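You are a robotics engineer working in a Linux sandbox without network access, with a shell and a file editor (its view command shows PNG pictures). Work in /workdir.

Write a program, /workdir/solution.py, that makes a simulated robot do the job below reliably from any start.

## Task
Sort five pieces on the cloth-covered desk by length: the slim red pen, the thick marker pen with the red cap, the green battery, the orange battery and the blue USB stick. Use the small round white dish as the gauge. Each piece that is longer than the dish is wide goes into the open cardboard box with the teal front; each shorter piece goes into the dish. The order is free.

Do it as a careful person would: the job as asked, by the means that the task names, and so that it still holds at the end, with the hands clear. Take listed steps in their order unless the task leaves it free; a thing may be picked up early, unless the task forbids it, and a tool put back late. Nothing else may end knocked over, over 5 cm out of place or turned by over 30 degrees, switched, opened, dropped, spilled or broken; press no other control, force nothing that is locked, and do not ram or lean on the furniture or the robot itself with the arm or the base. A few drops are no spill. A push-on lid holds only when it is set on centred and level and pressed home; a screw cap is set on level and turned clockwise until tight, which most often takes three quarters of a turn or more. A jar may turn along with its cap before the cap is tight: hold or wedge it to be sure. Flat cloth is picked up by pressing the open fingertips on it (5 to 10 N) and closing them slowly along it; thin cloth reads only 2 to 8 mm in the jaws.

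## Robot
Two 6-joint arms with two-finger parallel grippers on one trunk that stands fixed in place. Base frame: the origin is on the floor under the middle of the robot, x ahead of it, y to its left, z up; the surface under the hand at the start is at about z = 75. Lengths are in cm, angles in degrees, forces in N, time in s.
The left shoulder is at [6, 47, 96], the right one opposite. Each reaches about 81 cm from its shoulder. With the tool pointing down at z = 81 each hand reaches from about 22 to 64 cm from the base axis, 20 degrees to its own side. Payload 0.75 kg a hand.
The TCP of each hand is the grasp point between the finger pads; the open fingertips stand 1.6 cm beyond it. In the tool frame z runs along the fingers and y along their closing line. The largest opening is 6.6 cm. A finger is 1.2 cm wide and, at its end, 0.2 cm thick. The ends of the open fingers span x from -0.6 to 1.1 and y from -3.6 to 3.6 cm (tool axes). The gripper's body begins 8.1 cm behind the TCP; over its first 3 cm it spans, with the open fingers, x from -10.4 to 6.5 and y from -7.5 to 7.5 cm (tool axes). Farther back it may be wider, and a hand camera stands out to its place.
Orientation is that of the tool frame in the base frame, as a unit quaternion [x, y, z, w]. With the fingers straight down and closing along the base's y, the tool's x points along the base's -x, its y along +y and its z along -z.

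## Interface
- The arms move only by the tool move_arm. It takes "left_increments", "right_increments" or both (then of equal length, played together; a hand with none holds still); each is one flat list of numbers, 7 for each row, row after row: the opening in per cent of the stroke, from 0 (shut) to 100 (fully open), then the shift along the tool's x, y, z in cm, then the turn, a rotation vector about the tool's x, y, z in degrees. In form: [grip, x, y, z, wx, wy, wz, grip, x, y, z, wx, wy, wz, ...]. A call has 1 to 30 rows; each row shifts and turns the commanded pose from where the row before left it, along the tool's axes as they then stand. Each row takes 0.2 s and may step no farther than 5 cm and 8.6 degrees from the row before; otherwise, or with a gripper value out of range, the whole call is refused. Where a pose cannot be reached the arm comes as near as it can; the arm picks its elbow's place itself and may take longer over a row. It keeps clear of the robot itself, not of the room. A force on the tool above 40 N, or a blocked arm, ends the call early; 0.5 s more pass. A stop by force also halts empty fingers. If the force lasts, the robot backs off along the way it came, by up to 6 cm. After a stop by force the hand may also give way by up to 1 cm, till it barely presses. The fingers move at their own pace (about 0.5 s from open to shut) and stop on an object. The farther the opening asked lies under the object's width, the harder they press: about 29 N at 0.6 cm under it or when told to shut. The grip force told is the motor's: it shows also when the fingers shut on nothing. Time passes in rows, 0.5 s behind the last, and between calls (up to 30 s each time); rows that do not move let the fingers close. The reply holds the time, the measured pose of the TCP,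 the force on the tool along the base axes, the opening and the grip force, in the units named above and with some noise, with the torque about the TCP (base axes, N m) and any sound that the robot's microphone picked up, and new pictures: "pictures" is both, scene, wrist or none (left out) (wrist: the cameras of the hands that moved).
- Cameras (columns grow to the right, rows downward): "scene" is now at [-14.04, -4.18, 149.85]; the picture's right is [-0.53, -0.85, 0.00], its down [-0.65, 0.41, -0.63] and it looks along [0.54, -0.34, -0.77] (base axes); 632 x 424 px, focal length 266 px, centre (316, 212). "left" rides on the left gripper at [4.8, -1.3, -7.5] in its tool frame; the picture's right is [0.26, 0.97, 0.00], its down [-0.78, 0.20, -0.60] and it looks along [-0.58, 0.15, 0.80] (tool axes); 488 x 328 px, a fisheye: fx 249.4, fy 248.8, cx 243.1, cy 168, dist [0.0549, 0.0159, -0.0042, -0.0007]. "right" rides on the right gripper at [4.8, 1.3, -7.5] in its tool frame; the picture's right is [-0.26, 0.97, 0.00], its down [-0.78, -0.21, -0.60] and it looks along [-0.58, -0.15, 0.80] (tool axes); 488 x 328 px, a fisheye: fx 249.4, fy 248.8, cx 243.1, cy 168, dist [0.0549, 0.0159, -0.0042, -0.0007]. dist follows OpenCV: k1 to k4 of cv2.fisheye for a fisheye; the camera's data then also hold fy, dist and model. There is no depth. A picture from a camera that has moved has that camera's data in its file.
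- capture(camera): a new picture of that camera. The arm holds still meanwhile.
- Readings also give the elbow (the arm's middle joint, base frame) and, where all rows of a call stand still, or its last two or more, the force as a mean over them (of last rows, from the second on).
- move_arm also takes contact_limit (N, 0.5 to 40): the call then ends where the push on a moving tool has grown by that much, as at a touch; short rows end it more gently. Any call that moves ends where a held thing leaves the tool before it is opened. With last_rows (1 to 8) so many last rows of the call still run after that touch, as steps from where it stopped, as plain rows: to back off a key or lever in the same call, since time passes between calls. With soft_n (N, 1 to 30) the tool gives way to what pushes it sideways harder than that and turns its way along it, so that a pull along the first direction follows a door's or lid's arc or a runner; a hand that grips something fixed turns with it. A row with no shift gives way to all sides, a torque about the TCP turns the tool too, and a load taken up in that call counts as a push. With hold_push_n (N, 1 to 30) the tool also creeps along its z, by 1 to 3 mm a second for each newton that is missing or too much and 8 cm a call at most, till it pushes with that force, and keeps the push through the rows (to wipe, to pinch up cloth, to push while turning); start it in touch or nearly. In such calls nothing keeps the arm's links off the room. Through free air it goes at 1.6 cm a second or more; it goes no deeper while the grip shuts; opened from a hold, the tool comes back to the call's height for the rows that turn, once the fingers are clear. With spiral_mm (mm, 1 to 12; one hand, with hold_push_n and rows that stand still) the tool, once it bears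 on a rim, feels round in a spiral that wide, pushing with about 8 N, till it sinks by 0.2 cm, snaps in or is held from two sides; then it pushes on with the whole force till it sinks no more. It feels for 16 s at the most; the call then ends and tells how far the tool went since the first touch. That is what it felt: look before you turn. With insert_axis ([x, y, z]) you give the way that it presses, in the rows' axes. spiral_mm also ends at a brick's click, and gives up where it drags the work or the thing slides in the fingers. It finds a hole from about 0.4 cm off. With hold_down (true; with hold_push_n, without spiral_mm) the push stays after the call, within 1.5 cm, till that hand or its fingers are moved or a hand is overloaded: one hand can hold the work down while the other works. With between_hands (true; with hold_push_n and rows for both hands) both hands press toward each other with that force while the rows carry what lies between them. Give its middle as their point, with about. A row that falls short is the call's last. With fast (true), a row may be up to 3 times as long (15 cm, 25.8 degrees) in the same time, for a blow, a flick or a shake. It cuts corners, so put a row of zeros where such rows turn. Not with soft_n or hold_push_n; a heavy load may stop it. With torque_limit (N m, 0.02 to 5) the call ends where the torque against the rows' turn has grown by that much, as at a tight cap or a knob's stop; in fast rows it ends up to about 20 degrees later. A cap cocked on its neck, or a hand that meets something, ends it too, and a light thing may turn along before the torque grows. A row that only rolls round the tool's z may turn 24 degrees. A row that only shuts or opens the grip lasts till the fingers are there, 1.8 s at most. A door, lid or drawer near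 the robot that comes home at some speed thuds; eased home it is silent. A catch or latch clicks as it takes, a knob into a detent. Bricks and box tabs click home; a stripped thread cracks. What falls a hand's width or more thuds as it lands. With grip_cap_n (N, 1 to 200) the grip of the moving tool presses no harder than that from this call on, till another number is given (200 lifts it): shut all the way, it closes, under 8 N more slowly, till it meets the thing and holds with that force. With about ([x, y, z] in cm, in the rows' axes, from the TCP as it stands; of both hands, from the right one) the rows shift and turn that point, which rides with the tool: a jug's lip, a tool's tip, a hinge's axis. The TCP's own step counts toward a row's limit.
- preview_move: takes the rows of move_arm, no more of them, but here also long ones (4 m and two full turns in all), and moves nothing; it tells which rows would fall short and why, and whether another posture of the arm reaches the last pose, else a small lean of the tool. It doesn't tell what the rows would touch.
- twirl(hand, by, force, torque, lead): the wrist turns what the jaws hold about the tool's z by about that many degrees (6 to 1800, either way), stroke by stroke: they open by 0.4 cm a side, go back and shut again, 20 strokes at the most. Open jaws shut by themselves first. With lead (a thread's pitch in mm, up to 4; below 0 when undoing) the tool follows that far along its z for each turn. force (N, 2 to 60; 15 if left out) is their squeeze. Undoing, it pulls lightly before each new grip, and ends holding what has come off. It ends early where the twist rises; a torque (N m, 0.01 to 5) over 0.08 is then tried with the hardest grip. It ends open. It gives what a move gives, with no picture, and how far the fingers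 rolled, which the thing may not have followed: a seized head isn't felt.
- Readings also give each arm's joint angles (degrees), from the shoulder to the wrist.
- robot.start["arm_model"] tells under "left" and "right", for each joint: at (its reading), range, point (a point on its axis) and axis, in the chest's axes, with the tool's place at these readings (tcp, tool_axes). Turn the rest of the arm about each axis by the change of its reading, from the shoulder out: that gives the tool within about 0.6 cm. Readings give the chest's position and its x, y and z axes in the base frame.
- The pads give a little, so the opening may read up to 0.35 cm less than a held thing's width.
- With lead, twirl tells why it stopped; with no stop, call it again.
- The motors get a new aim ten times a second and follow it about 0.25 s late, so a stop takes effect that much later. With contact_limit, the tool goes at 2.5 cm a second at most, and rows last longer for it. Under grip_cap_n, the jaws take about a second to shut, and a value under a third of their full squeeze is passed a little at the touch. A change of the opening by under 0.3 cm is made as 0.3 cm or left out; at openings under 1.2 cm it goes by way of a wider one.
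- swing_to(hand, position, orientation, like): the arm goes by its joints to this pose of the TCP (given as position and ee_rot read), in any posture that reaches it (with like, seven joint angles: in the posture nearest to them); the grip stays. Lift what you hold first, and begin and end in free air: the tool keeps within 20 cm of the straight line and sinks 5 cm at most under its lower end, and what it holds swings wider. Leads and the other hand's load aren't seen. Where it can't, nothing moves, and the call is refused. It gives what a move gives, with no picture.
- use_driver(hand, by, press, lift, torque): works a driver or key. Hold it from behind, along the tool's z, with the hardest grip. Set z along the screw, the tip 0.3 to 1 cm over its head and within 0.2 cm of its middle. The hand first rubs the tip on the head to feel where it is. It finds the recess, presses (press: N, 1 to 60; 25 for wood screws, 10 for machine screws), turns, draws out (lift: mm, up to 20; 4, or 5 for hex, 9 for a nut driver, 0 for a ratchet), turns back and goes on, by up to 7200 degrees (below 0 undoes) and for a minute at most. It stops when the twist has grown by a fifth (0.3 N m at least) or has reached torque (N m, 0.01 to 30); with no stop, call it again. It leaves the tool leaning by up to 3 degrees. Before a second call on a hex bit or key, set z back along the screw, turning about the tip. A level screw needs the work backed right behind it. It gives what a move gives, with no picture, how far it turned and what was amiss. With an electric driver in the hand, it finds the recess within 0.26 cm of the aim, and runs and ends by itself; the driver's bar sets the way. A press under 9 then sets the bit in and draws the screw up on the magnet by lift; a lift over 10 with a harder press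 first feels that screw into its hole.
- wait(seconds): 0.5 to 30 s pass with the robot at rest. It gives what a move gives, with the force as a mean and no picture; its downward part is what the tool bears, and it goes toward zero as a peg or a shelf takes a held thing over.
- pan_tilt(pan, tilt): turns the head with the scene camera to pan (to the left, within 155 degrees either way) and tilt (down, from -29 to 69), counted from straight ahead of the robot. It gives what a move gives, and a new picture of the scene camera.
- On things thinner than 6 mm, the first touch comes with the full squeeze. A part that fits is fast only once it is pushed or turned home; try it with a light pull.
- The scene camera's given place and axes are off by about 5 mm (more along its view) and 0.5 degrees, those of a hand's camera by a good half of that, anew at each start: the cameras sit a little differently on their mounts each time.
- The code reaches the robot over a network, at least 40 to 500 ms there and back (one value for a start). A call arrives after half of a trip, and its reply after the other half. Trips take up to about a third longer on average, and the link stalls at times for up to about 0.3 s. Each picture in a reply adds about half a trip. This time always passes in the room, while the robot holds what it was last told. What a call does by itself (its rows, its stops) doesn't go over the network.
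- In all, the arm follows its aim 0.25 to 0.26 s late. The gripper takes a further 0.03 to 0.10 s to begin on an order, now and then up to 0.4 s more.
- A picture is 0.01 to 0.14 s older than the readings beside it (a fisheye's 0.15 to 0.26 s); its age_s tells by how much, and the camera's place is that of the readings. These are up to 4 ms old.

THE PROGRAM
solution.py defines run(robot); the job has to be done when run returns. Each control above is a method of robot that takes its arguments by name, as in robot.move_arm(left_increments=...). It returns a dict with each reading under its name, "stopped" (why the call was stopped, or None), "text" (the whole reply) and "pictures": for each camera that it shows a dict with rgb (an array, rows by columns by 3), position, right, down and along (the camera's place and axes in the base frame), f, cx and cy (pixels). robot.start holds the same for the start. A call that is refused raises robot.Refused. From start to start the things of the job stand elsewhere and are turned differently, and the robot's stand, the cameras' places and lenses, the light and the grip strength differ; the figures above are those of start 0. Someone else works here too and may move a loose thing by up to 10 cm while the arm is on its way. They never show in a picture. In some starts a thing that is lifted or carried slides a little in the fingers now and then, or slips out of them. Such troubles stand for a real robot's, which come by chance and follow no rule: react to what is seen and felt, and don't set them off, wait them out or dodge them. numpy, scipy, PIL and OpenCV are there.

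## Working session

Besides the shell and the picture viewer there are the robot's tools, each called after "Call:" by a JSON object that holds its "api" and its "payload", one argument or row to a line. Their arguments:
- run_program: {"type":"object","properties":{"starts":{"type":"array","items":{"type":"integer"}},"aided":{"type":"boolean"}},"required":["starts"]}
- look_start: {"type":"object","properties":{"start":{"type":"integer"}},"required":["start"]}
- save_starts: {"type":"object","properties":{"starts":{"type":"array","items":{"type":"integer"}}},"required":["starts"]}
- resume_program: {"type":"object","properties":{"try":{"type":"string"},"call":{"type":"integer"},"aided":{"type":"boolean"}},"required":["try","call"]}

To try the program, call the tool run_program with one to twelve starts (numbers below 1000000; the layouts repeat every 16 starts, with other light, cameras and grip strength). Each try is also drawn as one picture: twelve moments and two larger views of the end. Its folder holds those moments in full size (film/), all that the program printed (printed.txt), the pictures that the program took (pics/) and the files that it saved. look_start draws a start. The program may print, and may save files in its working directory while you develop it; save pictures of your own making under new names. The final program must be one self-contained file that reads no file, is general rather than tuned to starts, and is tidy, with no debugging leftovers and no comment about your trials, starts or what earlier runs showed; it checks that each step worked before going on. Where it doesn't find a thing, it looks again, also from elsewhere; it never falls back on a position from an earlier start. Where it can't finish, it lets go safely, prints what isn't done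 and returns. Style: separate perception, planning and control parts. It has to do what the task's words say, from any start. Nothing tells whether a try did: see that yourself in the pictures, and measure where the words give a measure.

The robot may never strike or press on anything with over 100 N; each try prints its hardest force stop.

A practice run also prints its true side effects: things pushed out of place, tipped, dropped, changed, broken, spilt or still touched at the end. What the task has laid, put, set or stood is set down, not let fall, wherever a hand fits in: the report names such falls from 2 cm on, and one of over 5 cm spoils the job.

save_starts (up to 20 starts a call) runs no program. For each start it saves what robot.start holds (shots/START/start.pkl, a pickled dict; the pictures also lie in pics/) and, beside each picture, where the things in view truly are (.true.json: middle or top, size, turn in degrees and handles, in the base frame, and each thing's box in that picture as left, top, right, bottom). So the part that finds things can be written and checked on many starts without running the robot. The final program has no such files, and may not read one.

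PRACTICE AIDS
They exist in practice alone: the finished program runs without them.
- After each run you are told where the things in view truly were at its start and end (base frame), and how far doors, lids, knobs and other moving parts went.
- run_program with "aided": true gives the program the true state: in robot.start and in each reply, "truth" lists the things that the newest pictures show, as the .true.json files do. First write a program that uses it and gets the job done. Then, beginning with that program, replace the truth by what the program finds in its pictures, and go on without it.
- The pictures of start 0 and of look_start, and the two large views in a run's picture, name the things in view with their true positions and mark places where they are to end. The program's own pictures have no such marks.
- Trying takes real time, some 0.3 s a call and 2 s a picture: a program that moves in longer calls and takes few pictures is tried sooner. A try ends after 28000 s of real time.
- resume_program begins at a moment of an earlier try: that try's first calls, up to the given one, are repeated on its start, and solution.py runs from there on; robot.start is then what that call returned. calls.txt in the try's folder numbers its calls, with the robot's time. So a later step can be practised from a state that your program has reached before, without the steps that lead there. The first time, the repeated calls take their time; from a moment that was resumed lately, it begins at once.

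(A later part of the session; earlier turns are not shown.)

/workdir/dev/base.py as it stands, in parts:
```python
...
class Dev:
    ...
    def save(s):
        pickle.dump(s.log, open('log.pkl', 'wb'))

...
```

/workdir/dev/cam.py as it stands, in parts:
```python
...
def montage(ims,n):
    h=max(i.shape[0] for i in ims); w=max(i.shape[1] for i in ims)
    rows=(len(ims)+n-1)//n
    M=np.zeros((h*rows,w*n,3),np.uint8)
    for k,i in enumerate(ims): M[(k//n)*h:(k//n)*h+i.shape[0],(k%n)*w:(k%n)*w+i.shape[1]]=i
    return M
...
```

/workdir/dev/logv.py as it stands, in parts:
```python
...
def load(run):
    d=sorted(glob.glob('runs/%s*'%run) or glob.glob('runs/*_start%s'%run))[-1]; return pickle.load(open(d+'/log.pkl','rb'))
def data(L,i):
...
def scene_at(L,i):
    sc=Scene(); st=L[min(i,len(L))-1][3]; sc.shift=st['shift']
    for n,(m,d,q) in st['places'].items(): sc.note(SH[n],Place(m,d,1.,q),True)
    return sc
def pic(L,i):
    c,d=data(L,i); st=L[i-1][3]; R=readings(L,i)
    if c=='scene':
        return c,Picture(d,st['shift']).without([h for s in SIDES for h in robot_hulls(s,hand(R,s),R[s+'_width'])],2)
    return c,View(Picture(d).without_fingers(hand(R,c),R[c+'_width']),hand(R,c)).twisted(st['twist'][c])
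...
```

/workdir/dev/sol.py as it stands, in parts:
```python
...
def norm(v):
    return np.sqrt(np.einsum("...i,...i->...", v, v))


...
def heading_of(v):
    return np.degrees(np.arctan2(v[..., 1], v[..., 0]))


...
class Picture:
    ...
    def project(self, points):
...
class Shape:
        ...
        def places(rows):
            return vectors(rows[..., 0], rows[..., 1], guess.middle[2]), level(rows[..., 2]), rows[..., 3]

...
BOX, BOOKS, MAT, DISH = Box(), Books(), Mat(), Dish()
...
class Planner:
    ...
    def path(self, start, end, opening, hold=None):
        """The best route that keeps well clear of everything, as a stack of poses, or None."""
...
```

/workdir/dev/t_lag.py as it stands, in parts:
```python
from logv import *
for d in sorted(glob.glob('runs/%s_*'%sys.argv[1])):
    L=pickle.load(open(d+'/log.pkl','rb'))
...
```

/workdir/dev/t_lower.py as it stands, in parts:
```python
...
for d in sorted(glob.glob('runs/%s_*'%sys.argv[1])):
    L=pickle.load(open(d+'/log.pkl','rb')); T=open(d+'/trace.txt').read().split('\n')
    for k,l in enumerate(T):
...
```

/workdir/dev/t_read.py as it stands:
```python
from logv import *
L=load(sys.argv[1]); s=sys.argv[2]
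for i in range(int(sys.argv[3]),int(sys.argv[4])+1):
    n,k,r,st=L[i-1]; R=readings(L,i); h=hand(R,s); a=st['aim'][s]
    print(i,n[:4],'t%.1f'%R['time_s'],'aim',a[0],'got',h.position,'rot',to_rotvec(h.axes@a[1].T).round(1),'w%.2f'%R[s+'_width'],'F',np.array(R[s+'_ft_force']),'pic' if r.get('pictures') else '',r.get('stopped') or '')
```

```bash
cd /workdir; cat > dev/t_end.py <<'E'
"""last dish picture and last box picture of each run"""
from logv import *
import re
ims=[]
for d in sorted(glob.glob('runs/%s_*'%sys.argv[1])):
    if len(sys.argv)>2 and d.split('start')[1] not in sys.argv[2:]: continue
    L=pickle.load(open(d+'/log.pkl','rb')); T=open(d+'/trace.txt').read()
    a=int(re.findall(r'\n\s+(\d+) let_go \w+ (?:blue|green|orange)',T)[-1])+1; b=int(re.findall(r'(\d+) area',T)[-1])
    for i,key in ((a,DISH),(b,BOX)):
        c,P=pic(L,i); ctr=P.project(scene_at(L,i).places[key].middle); w=70 if key is DISH else 100
        o=np.clip(np.rint(ctr-w),0,[488-2*w,328-2*w]).astype(int)
        im=np.clip(255*(P.rgb[o[1]:o[1]+2*w,o[0]:o[0]+2*w]/255.)**(.6 if key is BOX else 1),0,255).astype(np.uint8)
        im=cv2.resize(im,(300,300),interpolation=cv2.INTER_CUBIC); cv2.putText(im,d[-3:],(4,16),0,.6,(0,255,255),2); ims.append(im)
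save('v/m.png',montage(ims,4))
E
python dev/t_end.py 012; grep -v " add " runs/012_start128/trace.txt | awk '/sort slim/{f=1} f' | cut -c1-150
```

```text
>> 122 sort slim red pen
>> 123 sight_box right slim red pen
   123 path -> path30/112
   127 around -> P([ 36.92 -26.37  93.7 ] d[-0.04  1.    0.  ] q0.87)
   127 sight_box -> ([2.24 0.26 0.  ],[-2.68 -2.96  4.43])
   127 path -> path31/104
>> 129 approach right slim red pen
   138 approach -> (P([24.86 -0.12 75.82] d[ 0.59 -0.81  0.  ] q0.97),M([27.11 -3.23 77.05] o4.0 c0.4 n[125.9   -0.45]))
>> 138 pick right slim red pen
   152 touch_down -> 0.17
   155 fit_in_hand -> P([-4.19  0.    1.25] d[ 1.    0.02 -0.01] q0.77)
>> 155 put_in_box right slim red pen
   155 path -> path42/112
   159 fit_in_hand -> P([-4.2  -0.04  1.23] d[1.   0.02 0.  ] q0.73)
>> 159 let_go right slim red pen
   169 let_go right slim red pen M([ 36.97 -27.4   97.21] o3.0 c0.9 n[180.85 -71.12  -1.22   3.51]) 10.58 -> None
   169 view_into_box 0.00 -> M([ 36.18 -23.34 102.41] o6.6 c14.6 n[ 12.97 -70.09   8.05  15.78])
   169 view_into_box 0.00 -> M([ 34.99 -24.96 101.96] o6.6 c0.0 n[180.   -40.17   0.    17.09])
   169 path -> path7/108
   171 around -> P([ 36.28 -25.83  93.7 ] d[-0.01  1.    0.  ] q0.91)
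   171 area 2.627091979980469
   171 box_shows slim red pen -> True
>> 171 sort thick marker pen
>> 172 sight_box right thick marker pen
   172 path -> path6/103
   175 around -> P([ 36.79 -26.03  93.7 ] d[-0.05  1.    0.  ] q0.86)
   175 sight_box -> ([2.12 0.6  0.  ],[-2.68 -2.96  4.43])
   175 path -> path22/106
>> 176 approach right thick marker pen
   185 approach -> (P([ 22.46 -23.45  76.15] d[-0.04  1.    0.  ] q0.65),M([ 22.41 -19.46  77.37] o3.2 c1.7 n[-87.68  15.14]))
>> 185 pick right thick marker pen
   199 touch_down -> -0.30
   202 fit_in_hand -> P([-2.89  0.1   1.27] d[ 0.96  0.03 -0.28] q0.73)
>> 202 put_in_box right thick marker pen
   202 path -> path21/112
   205 fit_in_hand -> P([-2.8   0.04  1.12] d[ 0.96  0.04 -0.28] q0.78)
>> 205 let_go right thick marker pen
   214 let_go right thick marker pen M([ 37.19 -27.42  97.01] o3.6 c1.4 n[183.16 -58.39  -1.63   3.31]) 8.85 -> None
   214 view_into_box 0.00 -> M([ 36.67 -22.92 102.34] o6.6 c17.0 n[ 11.51 -70.06   8.86  15.71])
   214 view_into_box 0.00 -> M([ 35.56 -25.29 101.96] o6.6 c0.0 n[180.   -40.17   0.    17.09])
   214 path -> path4/106
   216 around -> P([ 36.77 -26.57  93.7 ] d[0. 1. 0.] q0.92)
   216 area 6.661787338256835
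   216 box_shows thick marker pen -> True
>> 216 review
   216 path -> path21/116
cpu 28.468302275 calls 218 shift [0.38 0.45 0.  ]
```

View /workdir/v/m.png

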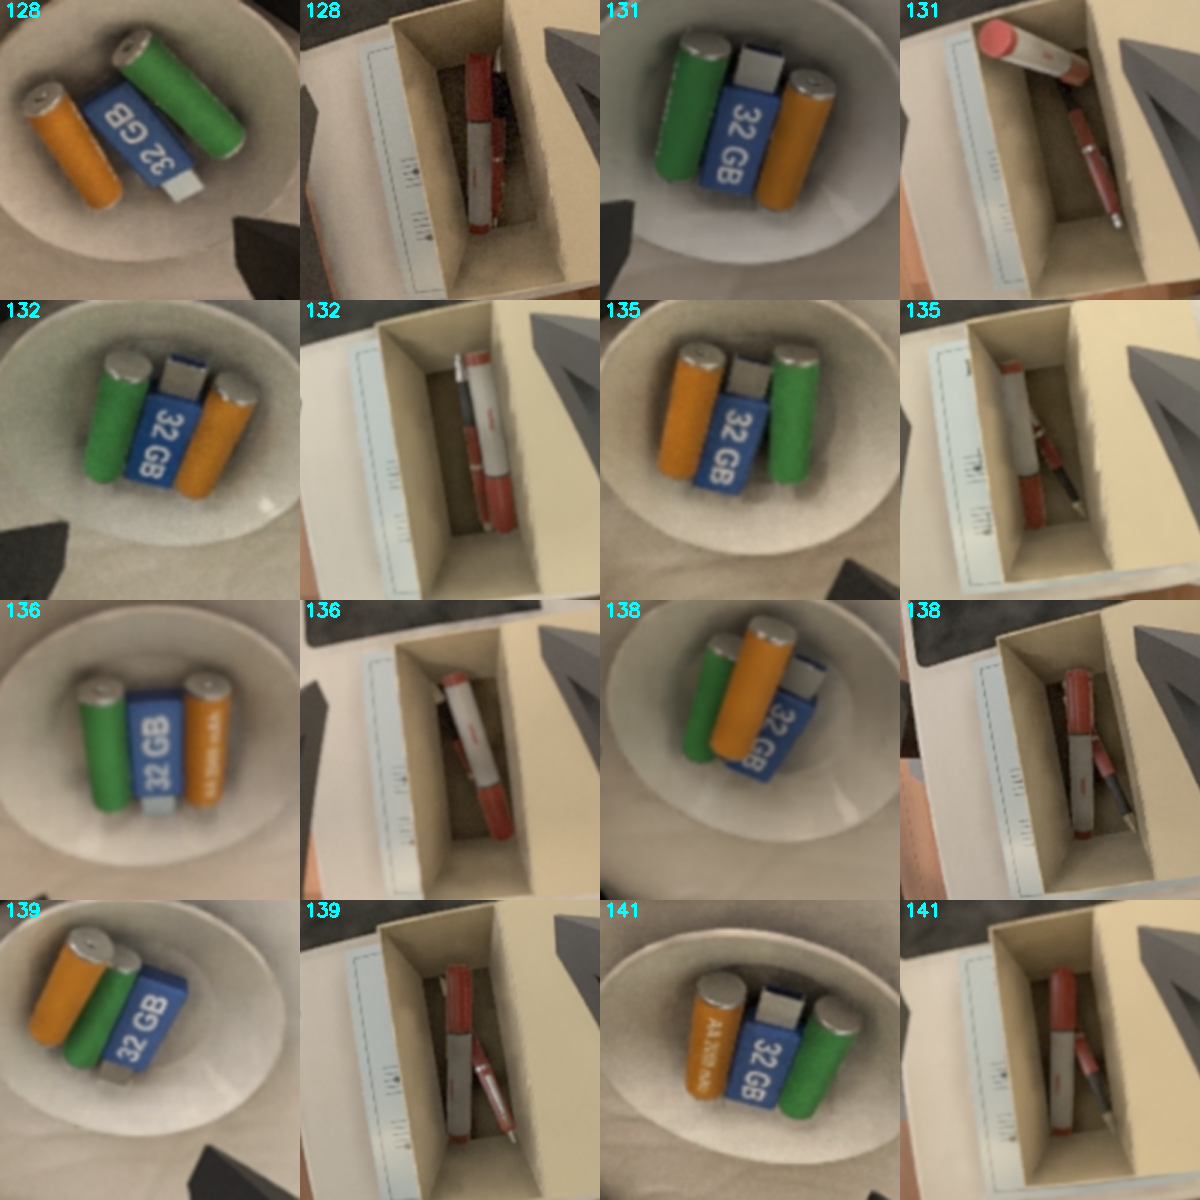

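```bash
cd /workdir; cat > /tmp/q.py <<'E'
import sys; sys.path.insert(0,'dev')
from logv import *
L=load('128'); last=None
for i in range(120,len(L)+1):
    st=L[i-1][3]; m,d,q=st['places']['box']; v=(m-st['shift']).round(2)
    if last is None or norm(v-last)>0: print(i,v,heading_of(d).round(1),round(q,2)); last=v
for s in ('138','139'):
    L=load(s); last=None
    for i in range(40,130):
        st=L[i-1][3]; P=st['places']; v=' '.join('%s %s %d;'%(k[:3],(P[k][0]-P['dish'][0])[:2].round(1),heading_of(P[k][1])) for k in ('blue USB stick','green battery') if k in P)
        if v!=last: print(s,i,L[i-2][0],v); last=v
E
python /tmp/q.py; grep -E "let_go .*(blue|green|orange).*->" runs/012_start13[89]/trace.txt | cut -c1-170; python dev/t_read.py 128 right 176 215 | cut -c1-150
```

```text
120 [ 34.68 -26.63  93.7 ] 90.8 0.95
173 [ 34.69 -26.63  93.7 ] 91.0 0.94
176 [ 34.67 -26.63  93.7 ] 90.8 0.94
205 [ 35.16 -26.91  93.7 ] 89.2 0.94
138 40 move_arm gre [-12.    9.9] -91;
138 44 move_arm blu [ 1.5 -0.8] -43; gre [-12.    9.9] -91;
138 45 capture blu [ 1.5 -0.8] -43; gre [-12.    9.9] -92;
138 54 move_arm blu [ 1.5 -0.8] -43;
138 71 capture blu [0.2 0.7] 131;
138 82 move_arm blu [0.2 0.7] 131; gre [-0.7 -1.8] 148;
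138 122 capture blu [0.2 0.7] 142; gre [-0.8 -1.4] 155;
139 40 move_arm gre [-10.1   9. ] -92;
139 48 move_arm blu [ 0.5 -0.4] -45; gre [-10.1   9. ] -92;
139 49 capture blu [ 0.5 -0.4] -45; gre [-10.1   8.9] -90;
139 58 move_arm blu [ 0.5 -0.4] -45;
139 76 capture blu [ 1.1 -0.4] -51;
139 88 move_arm blu [ 1.1 -0.4] -51; gre [-0.8 -1.3] 135;
139 89 capture blu [ 1.1 -0.4] -51; gre [-0.3 -1. ] 135;
139 115 capture blu [ 1.6 -0.2] -40; gre [-0.3 -1. ] 133;
runs/012_start138/trace.txt:   42 let_go left blue USB stick M([57.13  4.29 78.62] o2.9 c1.3 n[-40.09  27.61  -0.49   0.35  -0.15   1.13]) 8.00 -> None
runs/012_start138/trace.txt:   80 let_go left green battery M([55.89  3.36 78.65] o2.4 c1.8 n[-46.37  26.61  -0.52  -0.51  -1.48   1.42]) 8.00 -> None
runs/012_start138/trace.txt:   131 let_go left orange battery M([55.24  5.02 78.96] o2.4 c3.5 n[-28.33  20.8   -6.51  -0.61   0.33   1.5 ]) 8.00 -> None
runs/012_start139/trace.txt:   46 let_go left blue USB stick M([55.16  5.59 78.31] o2.9 c1.6 n[-44.55  19.26   1.28   0.23  -0.22   1.31]) 8.00 -> None
runs/012_start139/trace.txt:   86 let_go left green battery M([54.37  4.36 78.61] o2.4 c1.6 n[-48.2   22.45  -1.85  -0.68  -1.26   1.34]) 8.00 -> None
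runs/012_start139/trace.txt:   125 let_go left orange battery M([52.49  3.71 79.2 ] o2.4 c2.5 n[-44.35  24.72  -5.32  -1.83  -1.64   1.81]) 8.00 -> None
176 move t267.0 aim [ 22.22 -15.68  90.95] got [ 22.53 -15.52  91.56] rot [ 0.5 -0.7 -0.3] w6.60 F [1.3 1.  5.5]  
177 move t267.9 aim [ 21.95 -15.81  89.58] got [ 22.35 -15.7   90.2 ] rot [ 0.6 -1.  -0.3] w6.60 F [1.2 1.1 5.9]  
178 move t269.1 aim [ 21.95 -15.81  89.58] got [ 22.31 -15.7   90.09] rot [ 0.6 -1.  -0.2] w6.60 F [ 0.8 -0.1  5.6] pic 
179 move t270.5 aim [ 21.86 -17.    85.36] got [ 22.08 -16.75  85.96] rot [ 0.5 -0.6 -0.1] w6.60 F [0.2 1.7 5.6]  
180 move t271.5 aim [ 21.97 -17.3   84.65] got [ 22.16 -16.98  85.21] rot [ 0.4 -0.5  0. ] w6.60 F [0.4 2.  5.7]  
181 move t272.5 aim [ 21.97 -17.3   84.65] got [ 22.16 -17.    85.18] rot [ 0.4 -0.5  0. ] w6.60 F [0.  2.1 5.8] pic 
182 move t274.2 aim [ 21.97 -17.3   84.65] got [ 22.24 -17.06  85.12] rot [ 0.4 -0.8  0.2] w3.20 F [0.7 0.3 5.4]  
183 move t275.4 aim [ 22.04 -18.28  81.21] got [ 22.26 -17.86  81.71] rot [ 0.2 -0.7  0.1] w3.20 F [0.3 2.8 5.3]  
184 move t276.4 aim [ 22.08 -18.57  80.66] got [ 22.39 -18.25  81.13] rot [ 0.5 -0.7  0.1] w3.20 F [0.1 2.9 6.5]  
185 move t277.3 aim [ 22.08 -18.57  80.66] got [ 22.38 -18.27  81.1 ] rot [ 0.3 -0.7  0.1] w3.20 F [0.6 2.5 5.3] pic 
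186 move t278.9 aim [ 22.08 -18.57  80.66] got [ 22.36 -18.31  81.04] rot [ 0.4 -0.7  0.1] w3.20 F [-0.1  2.1  5.8]  
187 move t279.9 aim [ 22.1  -18.88  80.  ] got [ 22.41 -18.52  80.5 ] rot [ 0.5 -0.5  0.5] w3.20 F [0.5 2.7 5.9]  
188 move t280.9 aim [ 22.09 -19.13  79.3 ] got [ 22.35 -18.77  79.83] rot [ 0.6 -0.7  0.5] w3.20 F [-0.1  3.   6.5]  
189 move t281.8 aim [ 22.12 -19.33  78.6 ] got [ 22.45 -18.99  79.09] rot [ 0.6 -0.6  0.5] w3.20 F [0.4 3.6 5.6]  
190 move t282.9 aim [ 22.1  -19.52  77.9 ] got [ 22.47 -19.08  78.58] rot [ 0.7 -0.5  0.3] w3.15 F [-0.3  3.5  9.4]  
191 move t283.9 aim [ 22.06 -19.62  77.65] got [ 22.37 -19.08  78.35] rot [ 1.1 -0.5  0.4] w3.13 F [-0.6  2.6 12.1]  
192 move t284.8 aim [ 22.08 -19.75  77.4 ] got [ 22.32 -19.08  78.19] rot [ 0.9 -0.7  0.4] w3.10 F [-2.   4.1 13.9]  
193 move t285.8 aim [ 22.13 -19.92  77.15] got [ 22.31 -19.07  78.11] rot [ 1.1 -0.7  0.4] w3.07 F [-4.4  3.3 17.6]  
194 move t286.7 aim [ 22.2 -20.1  76.9] got [ 22.26 -19.23  77.76] rot [ 1.1 -0.7  0.8] w3.09 F [-5.   5.  13.5]  
195 move t287.7 aim [ 22.29 -20.24  76.65] got [ 22.42 -19.61  77.24] rot [ 0.6 -0.5  0.6] w3.15 F [-1.7  4.4  8.4]  
196 move t288.7 aim [ 22.29 -20.24  76.4 ] got [ 22.42 -19.62  77.16] rot [ 0.7 -0.6  0.4] w3.12 F [-5.7  2.1 12.4]  
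197 move t289.7 aim [ 22.29 -20.24  76.15] got [ 22.42 -19.62  77.06] rot [ 0.7 -0.7  0.1] w3.08 F [-6.4  0.8 16.4]  
198 move t290.6 aim [ 22.29 -20.26  75.9 ] got [ 22.42 -19.61  77.05] rot [ 0.6 -0.7  0.1] w3.08 F [-5.2  1.2 24.1]  
199 move t291.6 aim [ 22.29 -20.26  76.95] got [ 22.39 -19.63  77.07] rot [ 0.6 -0.5  0.1] w3.14 F [-2.9  4.7  2.9]  
200 move t293.0 aim [ 22.29 -20.26  76.95] got [ 22.58 -19.85  77.07] rot [ 0.6 -0.4  0.1] w1.84 F [1.8 5.4 2.6]  
201 move t294.3 aim [ 22.24 -18.96  83.92] got [ 22.24 -19.53  82.85] rot [-1.5  0.5  0.2] w1.84 F [ 0.5 -1.6 -9.7]  
202 move t295.3 aim [ 22.24 -18.96  83.92] got [ 22.26 -19.46  82.98] rot [-1.5  0.5  0.2] w1.84 F [-0.1 -0.4 -9.5] pic 
203 move t301.0 aim [ 36.69 -27.22 107.02] got [ 36.62 -27.16 107.55] rot [ 0.3 -0.5  0.3] w1.83 F [0.8 0.7 4.9]  
204 capt t301.0 aim [ 36.69 -27.22 107.02] got [ 36.62 -27.16 107.55] rot [ 0.3 -0.5  0.3] w1.83 F [0.8 0.7 4.9] pic 
205 move t303.0 aim [ 36.69 -27.22 107.02] got [ 36.56 -27.15 107.42] rot [ 0.3 -0.5  0.1] w1.83 F [-0.6 -0.8  5.2] pic 
206 move t304.4 aim [ 37.23 -27.44 105.7 ] got [ 37.14 -27.36 106.25] rot [ 0.  -0.5  0.6] w1.83 F [0.5 0.7 6.1]  
207 move t305.3 aim [ 37.24 -27.46 103.7 ] got [ 37.2  -27.37 104.31] rot [-0.  -0.6  0.6] w1.83 F [ 1.3 -0.9  5.5]  
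208 move t306.3 aim [ 37.24 -27.47 101.7 ] got [ 37.16 -27.34 102.29] rot [ 0.  -0.7  0.7] w1.83 F [ 0.9 -0.3  5.1]  
209 move t307.3 aim [ 37.25 -27.5   99.7 ] got [ 37.26 -27.33 100.24] rot [ 0.2 -0.6  0.3] w1.83 F [1.5 0.8 6.3]  
210 move t308.3 aim [ 37.21 -27.55  97.7 ] got [ 37.23 -27.38  98.31] rot [ 0.2 -0.5  0.4] w1.83 F [1.8 0.3 5.4]  
211 move t309.2 aim [ 37.17 -27.58  96.6 ] got [ 37.28 -27.44  97.18] rot [ 0.1 -0.5  0.4] w1.83 F [ 1.9 -0.4  5.7]  
212 move t310.6 aim [ 37.17 -27.58  96.6 ] got [ 37.24 -27.42  97.04] rot [ 0.4 -0.7  0.3] w3.63 F [2.9 0.1 4.2]  
213 move t312.4 aim [ 37.17 -27.58 107.87] got [ 37.3  -27.61 106.91] rot [ 0.2  1.2 -0.1] w3.63 F [ 2.2  2.5 -7.9]  
214 move t313.8 aim [ 37.17 -27.58 107.87] got [ 37.3  -27.65 107.11] rot [0.3 1.3 0.1] w6.60 F [ 1.7  1.5 -7. ]  
215 move t315.5 aim [ 35.56 -25.29 102.96] got [ 35.96 -25.32 102.61] rot [0.3 0.9 0.2] w6.60 F [14.   1.8  0.7]  
```

```bash
cd /workdir; cat src/b_picture.py src/c_shapes.py; awk 'length>120{print FILENAME": "FNR": "length}' src/*.py; python -m pyflakes dev/sol.py 2>&1 | head
```

```text
# ======================================================================================
# Perception: pictures
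# ======================================================================================

def colour_map(image, name):
    """For each pixel of a white-balanced image, how surely it has the colour, from 0 to 1."""
    red, green, blue = np.moveaxis(image, -1, 0)
    top = image.max(-1)
    chroma = top - image.min(-1)
    saturation = chroma / (top + 0.06)
    hue = np.degrees(np.arctan2(np.sqrt(3.0) * (green - blue), 2 * red - green - blue))
    if name == "light":
        return np.log(image.mean(-1) + 0.05)
    if name == "pale":
        return np.log(image.min(-1) + 0.05)
    if name == "cool":
        return np.log((green + 0.02) / (red + 0.02))
    if name == "white":
        return ramp(saturation, 0.3, 0.18) * ramp(top, 0.25, 0.5)
    if name == "black":
        return ramp(top, 0.36, 0.24) * ramp(chroma, 0.12, 0.06)
    middle, sure, doubtful, pale, rich, strong = {
        "red": (0, 14, 24, 0.08, 0.2, 0.17), "orange": (33, 12, 20, 0.25, 0.45, 0.36),
        "green": (130, 25, 42, 0.1, 0.25, 0.22), "blue": (222, 16, 26, 0.1, 0.28, 0.26),
        "teal": (192, 13, 22, 0.25, 0.5, 0.1), "card": (45, 16, 30, 0.07, 0.2, 0.04),
        "cover": (200, 35, 55, 0.04, 0.14, 0.08)}[name]
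    return (ramp(np.abs(wrapped(hue - middle)), doubtful, sure) * ramp(saturation, pale, rich)
            * ramp(chroma, 0.25 * strong, strong))


def white_of(pixels):
    """The colour of the cloth: the commonest tint among the bright, nearly grey pixels."""
    pixels = pixels[(pixels.min(1) > 50) & (pixels.max(1) < 250)]
    tints = np.log(pixels[:, [0, 2]] / pixels[:, [1]])
    grey = norm((tints - [0.06, -0.08]) / [0.22, 0.17]) < 1.0
    grey &= tints[:, 0] - tints[:, 1] > -0.1
    if grey.sum() < 200:
        return np.array([170.0, 160.0, 147.0])
    pixels = pixels[grey]
    return np.median(pixels[pixels[:, 1] >= np.median(pixels[:, 1])], axis=0)


class Picture:
    """One picture, its camera, and which of its pixels are free of the robot itself."""

    def __init__(self, data, shift=0.0):
        self.rgb = cv2.GaussianBlur(np.asarray(data["rgb"], np.float32)[..., :3], (0, 0), 0.6)
        self.position = np.array(data["position"], float) + shift
        axes = np.array([data["right"], data["down"], data["along"]], float).T
        self.axes = Rotation.from_matrix(axes).as_matrix()
        self.focal = np.array([data["f"], data.get("fy", data["f"])], float)
        self.centre = np.array([data["cx"], data["cy"]], float) - 0.5
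        self.dist = data.get("dist")
        self.free = np.pad(np.ones(np.array(self.rgb.shape[:2]) - 2, np.float32), 1)
        self.white = white_of(self.rgb[::3, ::3].reshape(-1, 3))
        self.leeway, self._maps = 0.25, {}

    def coarse(self):
        """The same picture, more forgiving of outlines that are a little out of place."""
        other = copy.copy(self)
        other.leeway = 0.6
        return other

    def turned(self, rotvec, pivot):
        """The same picture, with its camera turned about a point."""
        other, rotation = copy.copy(self), from_rotvec(rotvec)
        other.position = pivot + rotation @ (self.position - pivot)
        other.axes = rotation @ self.axes
        return other

    def _bent(self, angle):
        return angle * np.polyval([*self.dist[::-1], 1.0], angle ** 2)

    def project(self, points):
        local = (points - self.position) @ self.axes
        side, depth = local[..., :2], local[..., 2:]
        if self.dist is None:
            return self.centre + self.focal * side / np.maximum(depth, 1e-3)
        radius = np.maximum(norm(side), 1e-9)[..., None]
        angle = np.minimum(np.arctan2(radius, depth), 1.6)
        return self.centre + self.focal * side / radius * self._bent(angle)

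    def on_level(self, pixels, z):
        """Where the pixels' rays meet the horizontal plane at z."""
        side = (np.asarray(pixels, float) - self.centre) / self.focal
        radius = np.maximum(norm(side), 1e-9)[..., None]
        if self.dist is None:
            angle = np.arctan(radius)
        else:
            table = np.linspace(0.0, 1.6, 400)
            angle = np.interp(radius, self._bent(table), table)
        rays = np.concatenate([side / radius * np.sin(angle), np.cos(angle)], -1) @ self.axes.T
        return self.position + rays * (z - self.position[2]) / np.minimum(rays[..., 2:], -1e-3)

    def map(self, name):
        if name == "free":
            return self.free
        if name not in self._maps:
            self._maps[name] = colour_map(self.rgb / self.white, name).astype(np.float32)
        return self._maps[name]

    def sample(self, name, pixels):
        """A map's values at the pixels; 0 outside the picture."""
        flat = np.clip(pixels, -9, 9999).reshape(-1, pixels.shape[-2], 2).astype(np.float32)
        return cv2.remap(self.map(name), flat, None, cv2.INTER_LINEAR).reshape(pixels.shape[:-1])

    def without(self, groups, margin, only=True):
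        """The same picture with the hull of each group of points marked as hidden."""
        mask = np.zeros(self.free.shape, np.uint8)
        for points in groups:
            ahead = points[unit(points - self.position) @ self.axes[:, 2] > 0.15]
            if len(ahead):
                cv2.fillConvexPoly(mask, cv2.convexHull(np.rint(self.project(ahead)).astype(np.int32)), 1)
        brush = cv2.getStructuringElement(cv2.MORPH_ELLIPSE, (2 * margin + 1, 2 * margin + 1))
        other = copy.copy(self)
        other.free = self.free * ~((cv2.dilate(mask, brush) > 0) & only)
        return other

    def without_fingers(self, hand, opening):
        """Hides the hand's own fingers: the dark grey pixels near where they have to be."""
        fingers = hand.carry(finger_points(opening, 12).reshape(-1, 3)).reshape(2, -1, 4, 3)
        dark = (self.rgb.max(-1) < 105) & (np.ptp(self.rgb, axis=-1) < 26)
        dark = cv2.morphologyEx(dark.astype(np.uint8), cv2.MORPH_OPEN, np.ones((3, 3)))
        return self.without([finger[i:i + 2].reshape(-1, 3) for finger in fingers for i in range(11)],
                            12, only=cv2.dilate(dark, np.ones((3, 3))) > 0)

    def blobs(self, colour):
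        """The pixels of each connected patch of a colour."""
        mask = (self.map(colour) * self.free > 0.45).astype(np.uint8)
        count, labels, stats, _ = cv2.connectedComponentsWithStats(
            cv2.morphologyEx(mask, cv2.MORPH_CLOSE, np.ones((3, 3))))
        return [np.argwhere(labels == label)[:, ::-1].astype(float)
                for label in range(1, count) if stats[label, cv2.CC_STAT_AREA] >= 8]

    def astride(self, edge, inward, depth=np.inf):
        """Pixels just inside and just outside an outline, and whether both can be seen. They
        lie at several distances from it, so that agreement peaks sharply."""
        strides = np.resize([0.45, 1.0, 0.7], edge.shape[-2])
        reach = (strides * (self.leeway + 1.5 * norm(edge - self.position) / self.focal[0]))[..., None]
        inner = self.project(edge + inward * np.minimum(reach, depth))
        outer = self.project(edge - inward * reach)
        return inner, outer, np.minimum(self.sample("free", inner), self.sample("free", outer))

    def step(self, name, inner, outer):
        return self.sample(name, inner) - self.sample(name, outer)


# ======================================================================================
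# Perception: what the things look like, and how they are found
# ======================================================================================

def in_work_area(points):
    x, y = points[..., 0], points[..., 1]
    return (x > 12.0) & (x < 80.0) & (np.abs(y) < 50.0)


class Shape:
    """Something that is found by laying its outline over a picture.

    probes(picture, middles, directions, scales) gives, for a stack of trial places, how well
    each probe on the outline agrees, whether it can be seen, and its weight. guesses(picture,
    books) gives rough places that are worth a closer fit.
    """

    def merit(self, picture, middles, directions, scales):
        agreement, seen, weights = self.probes(picture, middles, directions, scales)
        return (agreement * seen + 0.25 * (1.0 - seen)) @ weights / weights.sum()

    def judged(self, picture, place):
        """The place with its quality: the agreement of the seen probes, less if they are few."""
        agreement, seen, weights = self.probes(
            picture, place.middle[None], place.direction[None], np.array([place.scale]))
        share, total = np.average([seen[0], (agreement * seen)[0]], axis=1, weights=weights)
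        return replace(place, quality=total / max(share, 0.6), seen=share)

    def fit(self, picture, guess, reach=0.8, swing=10.0, stretch=0.0):
        """The level place near a guess that agrees best with the picture."""
        def places(rows):
            return vectors(rows[..., 0], rows[..., 1], guess.middle[2]), level(rows[..., 2]), rows[..., 3]

        start = [*guess.middle[:2], heading_of(guess.direction), 1.0]
        row, _ = best_of(lambda rows: self.merit(picture, *places(rows)), start,
                         [reach, reach, swing, stretch], count=80)
        return self.judged(picture, Place(*places(row)))

    def find(self, picture, books=None, near=None, within=np.inf, allowed=in_work_area):
        """The best place in the picture, or None. near is where it was last known to be."""
        guesses = [guess for guess in self.guesses(picture, books) if allowed(guess.middle)]
        guesses += [] if near is None else [near]

        def distance(place):
            return 0.0 if near is None else norm(place.middle - near.middle)

        def rank(place):
            return (place.quality - 0.25) * max(place.seen, 0.6) - 0.004 * min(distance(place), 30.0)

        guesses = [self.judged(picture, guess) for guess in guesses if distance(guess) < within + 3]
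        fits = [self.fit(picture, guess) for guess in sorted(guesses, key=rank)[-4:]]
        fits = [fit for fit in fits if fit.quality >= self.good_enough and distance(fit) < within]
        return max(fits, key=rank, default=None)


class Band(NamedTuple):
    """A coloured stretch of a piece, measured along it from its middle."""
    colour: str
    start: float
    end: float
    radius: float
    weight: float = 1.0


class Piece(Shape):
    """A rod with coloured bands. The first band is the one that catches the eye. marks tell the
    ends apart: each is a shiny spot, a duller one that mirrors it, and a weight."""

    def __init__(self, name, length, width, height, *bands, marks=(), good_enough=0.55):
        self.name, self.length, self.width, self.height = name, length, width, height
        self.bands, self.marks, self.good_enough = bands, marks, good_enough

    def axis(self, middle, direction, count=7):
        """Points along the piece, such that balls of its width around them fill it."""
        half = (self.length - self.height) / 2
        return middle[..., None, :] + direction[..., None, :] * np.linspace(-half, half, count)[:, None]

    def probes(self, picture, middles, directions, scales):
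        parts, directions = [], directions[:, None]
        for colour, start, end, radius, weight in self.bands:
            stations = np.linspace(start, end, 9)
            spine = middles[:, None] + directions * (scales[:, None] * stations)[..., None]
            rays = unit(spine - picture.position)
            across = unit(np.cross(directions, rays))
            edges = [spine[:, 1:-1] + sign * radius * across[:, 1:-1] for sign in (1, -1)]
            inward = [-sign * across[:, 1:-1] for sign in (1, -1)]
            for index, sign in ((0, -1), (8, 1)):
                ray = rays[:, [index]]
                away = dot(sign * directions, ray)[..., None]
                outward = unit(sign * directions - away * ray)
                is_end_face = abs(stations[index]) >= self.length / 2
                bulge = 0.45 * self.height * (np.abs(away) if is_end_face else away)
                edges.append(spine[:, [index]] + bulge * outward
                             + across[:, [index]] * radius * np.array([[-0.3], [0.0], [0.3]]))
                inward.append(np.repeat(-outward, 3, axis=1))
            inner, outer, seen = picture.astride(np.hstack(edges), np.hstack(inward), radius)
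            inside = picture.sample(colour, inner)
            crisp = inside * np.tanh(np.abs(picture.step("light", inner, outer)) / 0.25)
            if colour in ("white", "black"):
                agreement = inside - 0.6 + 0.6 * crisp
            else:
                agreement = 0.65 * (inside - picture.sample(colour, outer)) + 0.35 * crisp
            parts.append((agreement, seen, weight * np.r_[np.ones(14), np.full(6, 1.5)]))
        for *stations, weight in self.marks:
            station, ahead, aside = grid(stations, np.linspace(-0.5, 0.5, 5), [-0.25, 0.0, 0.25]).T[..., None]
            spots = middles[:, None] + directions * (scales[:, None, None] * station + ahead)
            pixels = picture.project(spots + aside * unit(np.cross(directions, spots - picture.position)))
            shiny, dull = picture.sample("pale", pixels).reshape(len(middles), 2, -1).max(-1).T[..., None]
            seen = picture.sample("free", pixels).min(-1, keepdims=True)
            agreement = parts[0][0].mean(-1, keepdims=True) * np.tanh((shiny - dull) / 0.2)
            parts.append((agreement, seen, np.array([weight * parts[0][2].sum()])))
        return [np.concatenate(part, -1) for part in zip(*parts)]

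    def guesses(self, picture, books):
        band, guesses = self.bands[0], []
        for pixels in picture.blobs(band.colour):
            points = picture.on_level(pixels, BOOKS_Z + self.height / 2)
            if beside(books, BOOKS_SIZE, points.mean(0)) > 0.0:
                points = picture.on_level(pixels, MAT_Z + self.height / 2)
                if beside(books, BOOKS_SIZE, points.mean(0)) < 1.3:
                    continue
            centre = points.mean(0)
            variances, ways = np.linalg.eigh(np.cov(points[:, :2].T))
            width, length = np.sqrt(12.0 * np.maximum(variances, 0.0))
            full = band.end - band.start
            if 0.3 * full < length < 1.5 * full and width < 2 * band.radius + 2.5:
                spare = max(full - length, 0.0) / 2
                for sign, slide in itertools.product((1, -1), (0.0, spare, -spare)[:3 if spare > 0.6 else 1]):
                    direction = sign * np.append(ways[:, 1], 0.0)
                    middle = centre - direction * ((band.start + band.end) / 2 + slide)
                    guesses.append(Place(middle, direction))
        return guesses

    def fit_in_hand(self, picture, hand, hold):
        """Where the piece lies between the fingers. Both holds are places in the tool frame."""
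        pivot = hold.middle + hold.direction * dot(TIP - hold.middle, hold.direction)

        def holds(rows):
            slide, swing, deeper, aside, askew = rows.T
            direction = turn(1, swing) @ unit(hold.direction + np.radians(askew)[:, None] * [0, 1, 0])[..., None]
            direction = direction[..., 0]
            along = dot(hold.middle - pivot, hold.direction) + slide
            return pivot + vectors(0.0, aside, deeper) + direction * along[:, None], direction

        def merit(rows):
            middles, directions = holds(rows)
            unlikely = ((rows / [4.0, 60.0, 1.2, 1.0, 10.0]) ** 2).sum(1)
            return self.merit(picture, hand.carry(middles), directions @ hand.axes.T,
                              np.ones(len(rows))) - 0.15 * unlikely

        row, _ = max((best_of(merit, [0.0, swing, 0.0, 0.0, 0.0], [1.0, 12.0, 0.3, 0.2, 1.5], count=160, rounds=10)
                      for swing in (0.0, 25.0, 55.0, -25.0)), key=lambda result: result[1])
        middles, directions = holds(row[None])
        seen = self.judged(picture, Place(hand.carry(middles)[0], hand.axes @ directions[0]))
        return Place(middles[0], directions[0], quality=seen.quality)


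class Outline(Shape):
    """Straight edges of a level thing: colour, two ends, and the way to the colour's side."""

    def __init__(self, name, edges, good_enough):
        self.name, self.edges, self.good_enough = name, edges, good_enough

    def contrast(self, picture, colour, inner, outer, from_outside):
        return picture.step(colour, inner, outer)

    def probes(self, picture, middles, directions, scales):
        frames, parts = Pose(middles, turn(2, heading_of(directions))), []
        for colour, start, end, inside in self.edges:
            start, end, inside = np.array([start, end, inside], float)
            edge = frames.carry(start + np.linspace(0.06, 0.94, 15)[:, None] * (end - start))
            across = unit(np.cross((frames.axes @ (end - start))[:, None], edge - picture.position))
            inside = (frames.axes @ inside)[:, None]
            inner, outer, seen = picture.astride(edge, across * np.sign(dot(across, inside))[..., None])
            agreement = self.contrast(picture, colour, inner, outer, dot(inside, edge - picture.position) > 0.0)
            parts.append((agreement, seen, np.full(15, norm(end - start))))
        return [np.concatenate(part, -1) for part in zip(*parts)]


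class Box(Outline):
    """The box by its teal front. Its place is the middle of its rim, with the front to its left."""

    def __init__(self):
        x, y = BOX_SIZE[:2] / 2
        super().__init__("box", [("teal", (-x, y, 0), (x, y, 0), (0, 0, -1)),
                                 ("teal", (-x, y, 0), (-x, y, -8), (1, 0, 0)),
                                 ("teal", (x, y, 0), (x, y, -8), (-1, 0, 0))], 0.4)

    def guesses(self, picture, books):
        guesses = []
        for pixels in picture.blobs("teal"):
            front = picture.on_level(pixels.mean(0), RIM_Z - 5.0)
            area = len(pixels) * (norm(front - picture.position) / picture.focal[0]) ** 2
            if area > 15.0:
                for heading, back in grid([60.0, 75.0, 90.0, 105.0, 120.0], np.arange(-2.0, 2.1)):
                    middle = front + 5.0 * UP + (BOX_SIZE[1] / 2 + back) * level(heading - 90.0)
                    guesses.append(Place(middle, level(heading)))
        return guesses


class Rim(Outline):
    """The box as a hand sees it from above: an opening lined with brown card."""

    def __init__(self):
        x, y = BOX_SIZE[:2] / 2
        super().__init__("rim", [("card", (-x, y, 0), (x, y, 0), (0, -1, 0)),
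                                 ("shade", (-x, y, 0), (-x, -y, 0), (1, 0, 0)),
                                 ("shade", (x, y, 0), (x, -y, 0), (-1, 0, 0))], 0.38)

    def contrast(self, picture, colour, inner, outer, from_outside):
        """The end walls are brown on both faces: there, the shade of the inside tells."""
        lining = picture.step("card", inner, outer)
        if colour == "card":
            return lining
        shade = np.tanh(picture.step("light", outer, inner) / 0.3)
        return np.where(from_outside, shade * picture.sample("card", outer), np.maximum(lining, np.abs(shade)))

    def around(self, picture, box):
        fits = [self.fit(picture, box.shifted(shift), reach=0.8, swing=4.0)
                for shift in grid([-1.2, 1.2], [-1.5, 0.0, 1.5], 0.0)]
        best = max(fits, key=lambda fit: fit.quality - 0.01 * norm(fit.middle - box.middle) ** 2)
        return best if best.quality >= self.good_enough else None


class Books(Outline):
    """The books that the box stands on. Their place is the middle of the top cover."""

    def __init__(self):
        x, y, thickness = BOOKS_SIZE / 2
        super().__init__("books", [("cover", (-x, y, -thickness), (x, y, -thickness), (0, 0, 1)),
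                                   ("cover", (-x, -y, 0), (x, -y, 0), (0, 1, 0)),
                                   ("cover", (x, -y, 0), (x, y, 0), (-1, 0, 0)),
                                   ("cover", (-x, -y, 0), (-x, y, 0), (1, 0, 0))], 0.0)

    def under(self, picture, box):
        guess = Place(vectors(*box.middle[:2], BOOKS_Z), box.direction)
        return self.fit(picture, self.fit(picture, guess, reach=2.5, swing=4.0), swing=2.0)


class Mat(Outline):
    """The black mat: ground that is known to be free of other things."""

    def __init__(self):
        corners = np.array([(1, 1, 0), (-1, 1, 0), (-1, -1, 0), (1, -1, 0)]) * MAT_SIZE / 2
        super().__init__("mat", [("black", a, b, -a - b)
                                 for a, b in zip(corners, np.roll(corners, 1, 0))], 0.4)

    def guesses(self, picture, books):
        middles = grid(np.arange(22.0, 66.0, 0.7), np.arange(-35.0, 35.0, 0.7), MAT_Z)
        directions = np.broadcast_to(books.direction, middles.shape)
        merits = self.merit(picture, middles, directions, np.ones(len(middles)))
        return [Place(middle, books.direction) for middle in middles[np.argsort(-merits)[:3]]]


class Dish(Shape):
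    """A ring with a sharp edge, white inside, and of a cooler white than the cloth around it."""
    name, length, good_enough = "dish", 11.0, 0.5

    def probes(self, picture, middles, directions, scales):
        outward = level(np.arange(0.0, 360.0, 9.0))
        edge = middles[:, None] + outward * (scales * 0.49 * self.length)[:, None, None]
        inner, outer, seen = picture.astride(edge, -outward)
        middle = (inner + outer) / 2
        tangent = unit(np.roll(middle, 1, -2) - np.roll(middle, -1, -2))
        tangent *= np.abs(dot(tangent[..., ::-1] * [1, -1], inner - middle))[..., None]
        across, along = picture.step("light", inner, outer), picture.step("light", middle + tangent, middle - tangent)
        sharp = (np.where(across > 0.0, 1.0, 0.5) * across ** 2 - along ** 2) / (across ** 2 + along ** 2 + 0.035 ** 2)
        wall, cloth = picture.project(edge - 0.9 * outward), picture.project(edge + 1.2 * outward)
        white = picture.sample("white", wall)
        plain = white * seen * picture.sample("white", cloth)
        cooler = (picture.step("cool", wall, cloth) * plain).sum(-1) / (plain.sum(-1) + 2.0)
        return white * sharp * (0.7 + 0.3 * ramp(cooler, 0.004, 0.014))[:, None], seen, np.ones(len(outward))

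    def guesses(self, picture, books):
        middles = grid(np.arange(22.0, 78.0, 0.7), np.arange(-42.0, 42.0, 0.7), DESK_Z + DISH_HEIGHT)
        middles = middles[picture.sample("white", picture.project(middles)) > 0.0]
        middles = middles[beside(books, BOOKS_SIZE, middles) > 0.4 * self.length]
        if not len(middles):
            return []
        merits, guesses = self.merit(picture.coarse(), middles, None, np.ones(len(middles))), []
        for _ in range(5):
            guesses.append(Place(middles[merits.argmax()], level(0.0)))
            merits[norm(middles - guesses[-1].middle) < 3.0] = -np.inf
        return guesses


BOX, BOOKS, MAT, DISH = Box(), Books(), Mat(), Dish()
RIM = Rim()
PIECES = (
    Piece("blue USB stick", 5.4, 1.9, 1.0, Band("blue", -2.7, 1.5, 0.98), Band("white", 1.6, 2.7, 0.6, 0.25)),
    Piece("green battery", 5.0, 1.4, 1.4, Band("green", -2.35, 2.35, 0.7)),
    Piece("orange battery", 5.0, 1.4, 1.4, Band("orange", -2.35, 2.35, 0.7)),
    Piece("slim red pen", 14.2, 1.05, 1.05, Band("red", -6.3, 1.95, 0.53),
          Band("black", 2.0, 5.3, 0.5, 0.15), Band("white", 5.3, 6.9, 0.28, 0.12),
          marks=[(-6.8, 2.45, 0.2), (-1.35, -3.0, 0.1)], good_enough=0.62),
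    Piece("thick marker pen", 13.5, 1.65, 1.7, Band("red", 2.5, 6.75, 0.9), Band("red", -6.75, -5.9, 0.8, 0.5),
          Band("white", -5.9, 2.3, 0.82, 0.4)),
)


src/h_job.py: 118: 121
src/h_job.py: 288: 121
python3.13: No module named pyflakes
```

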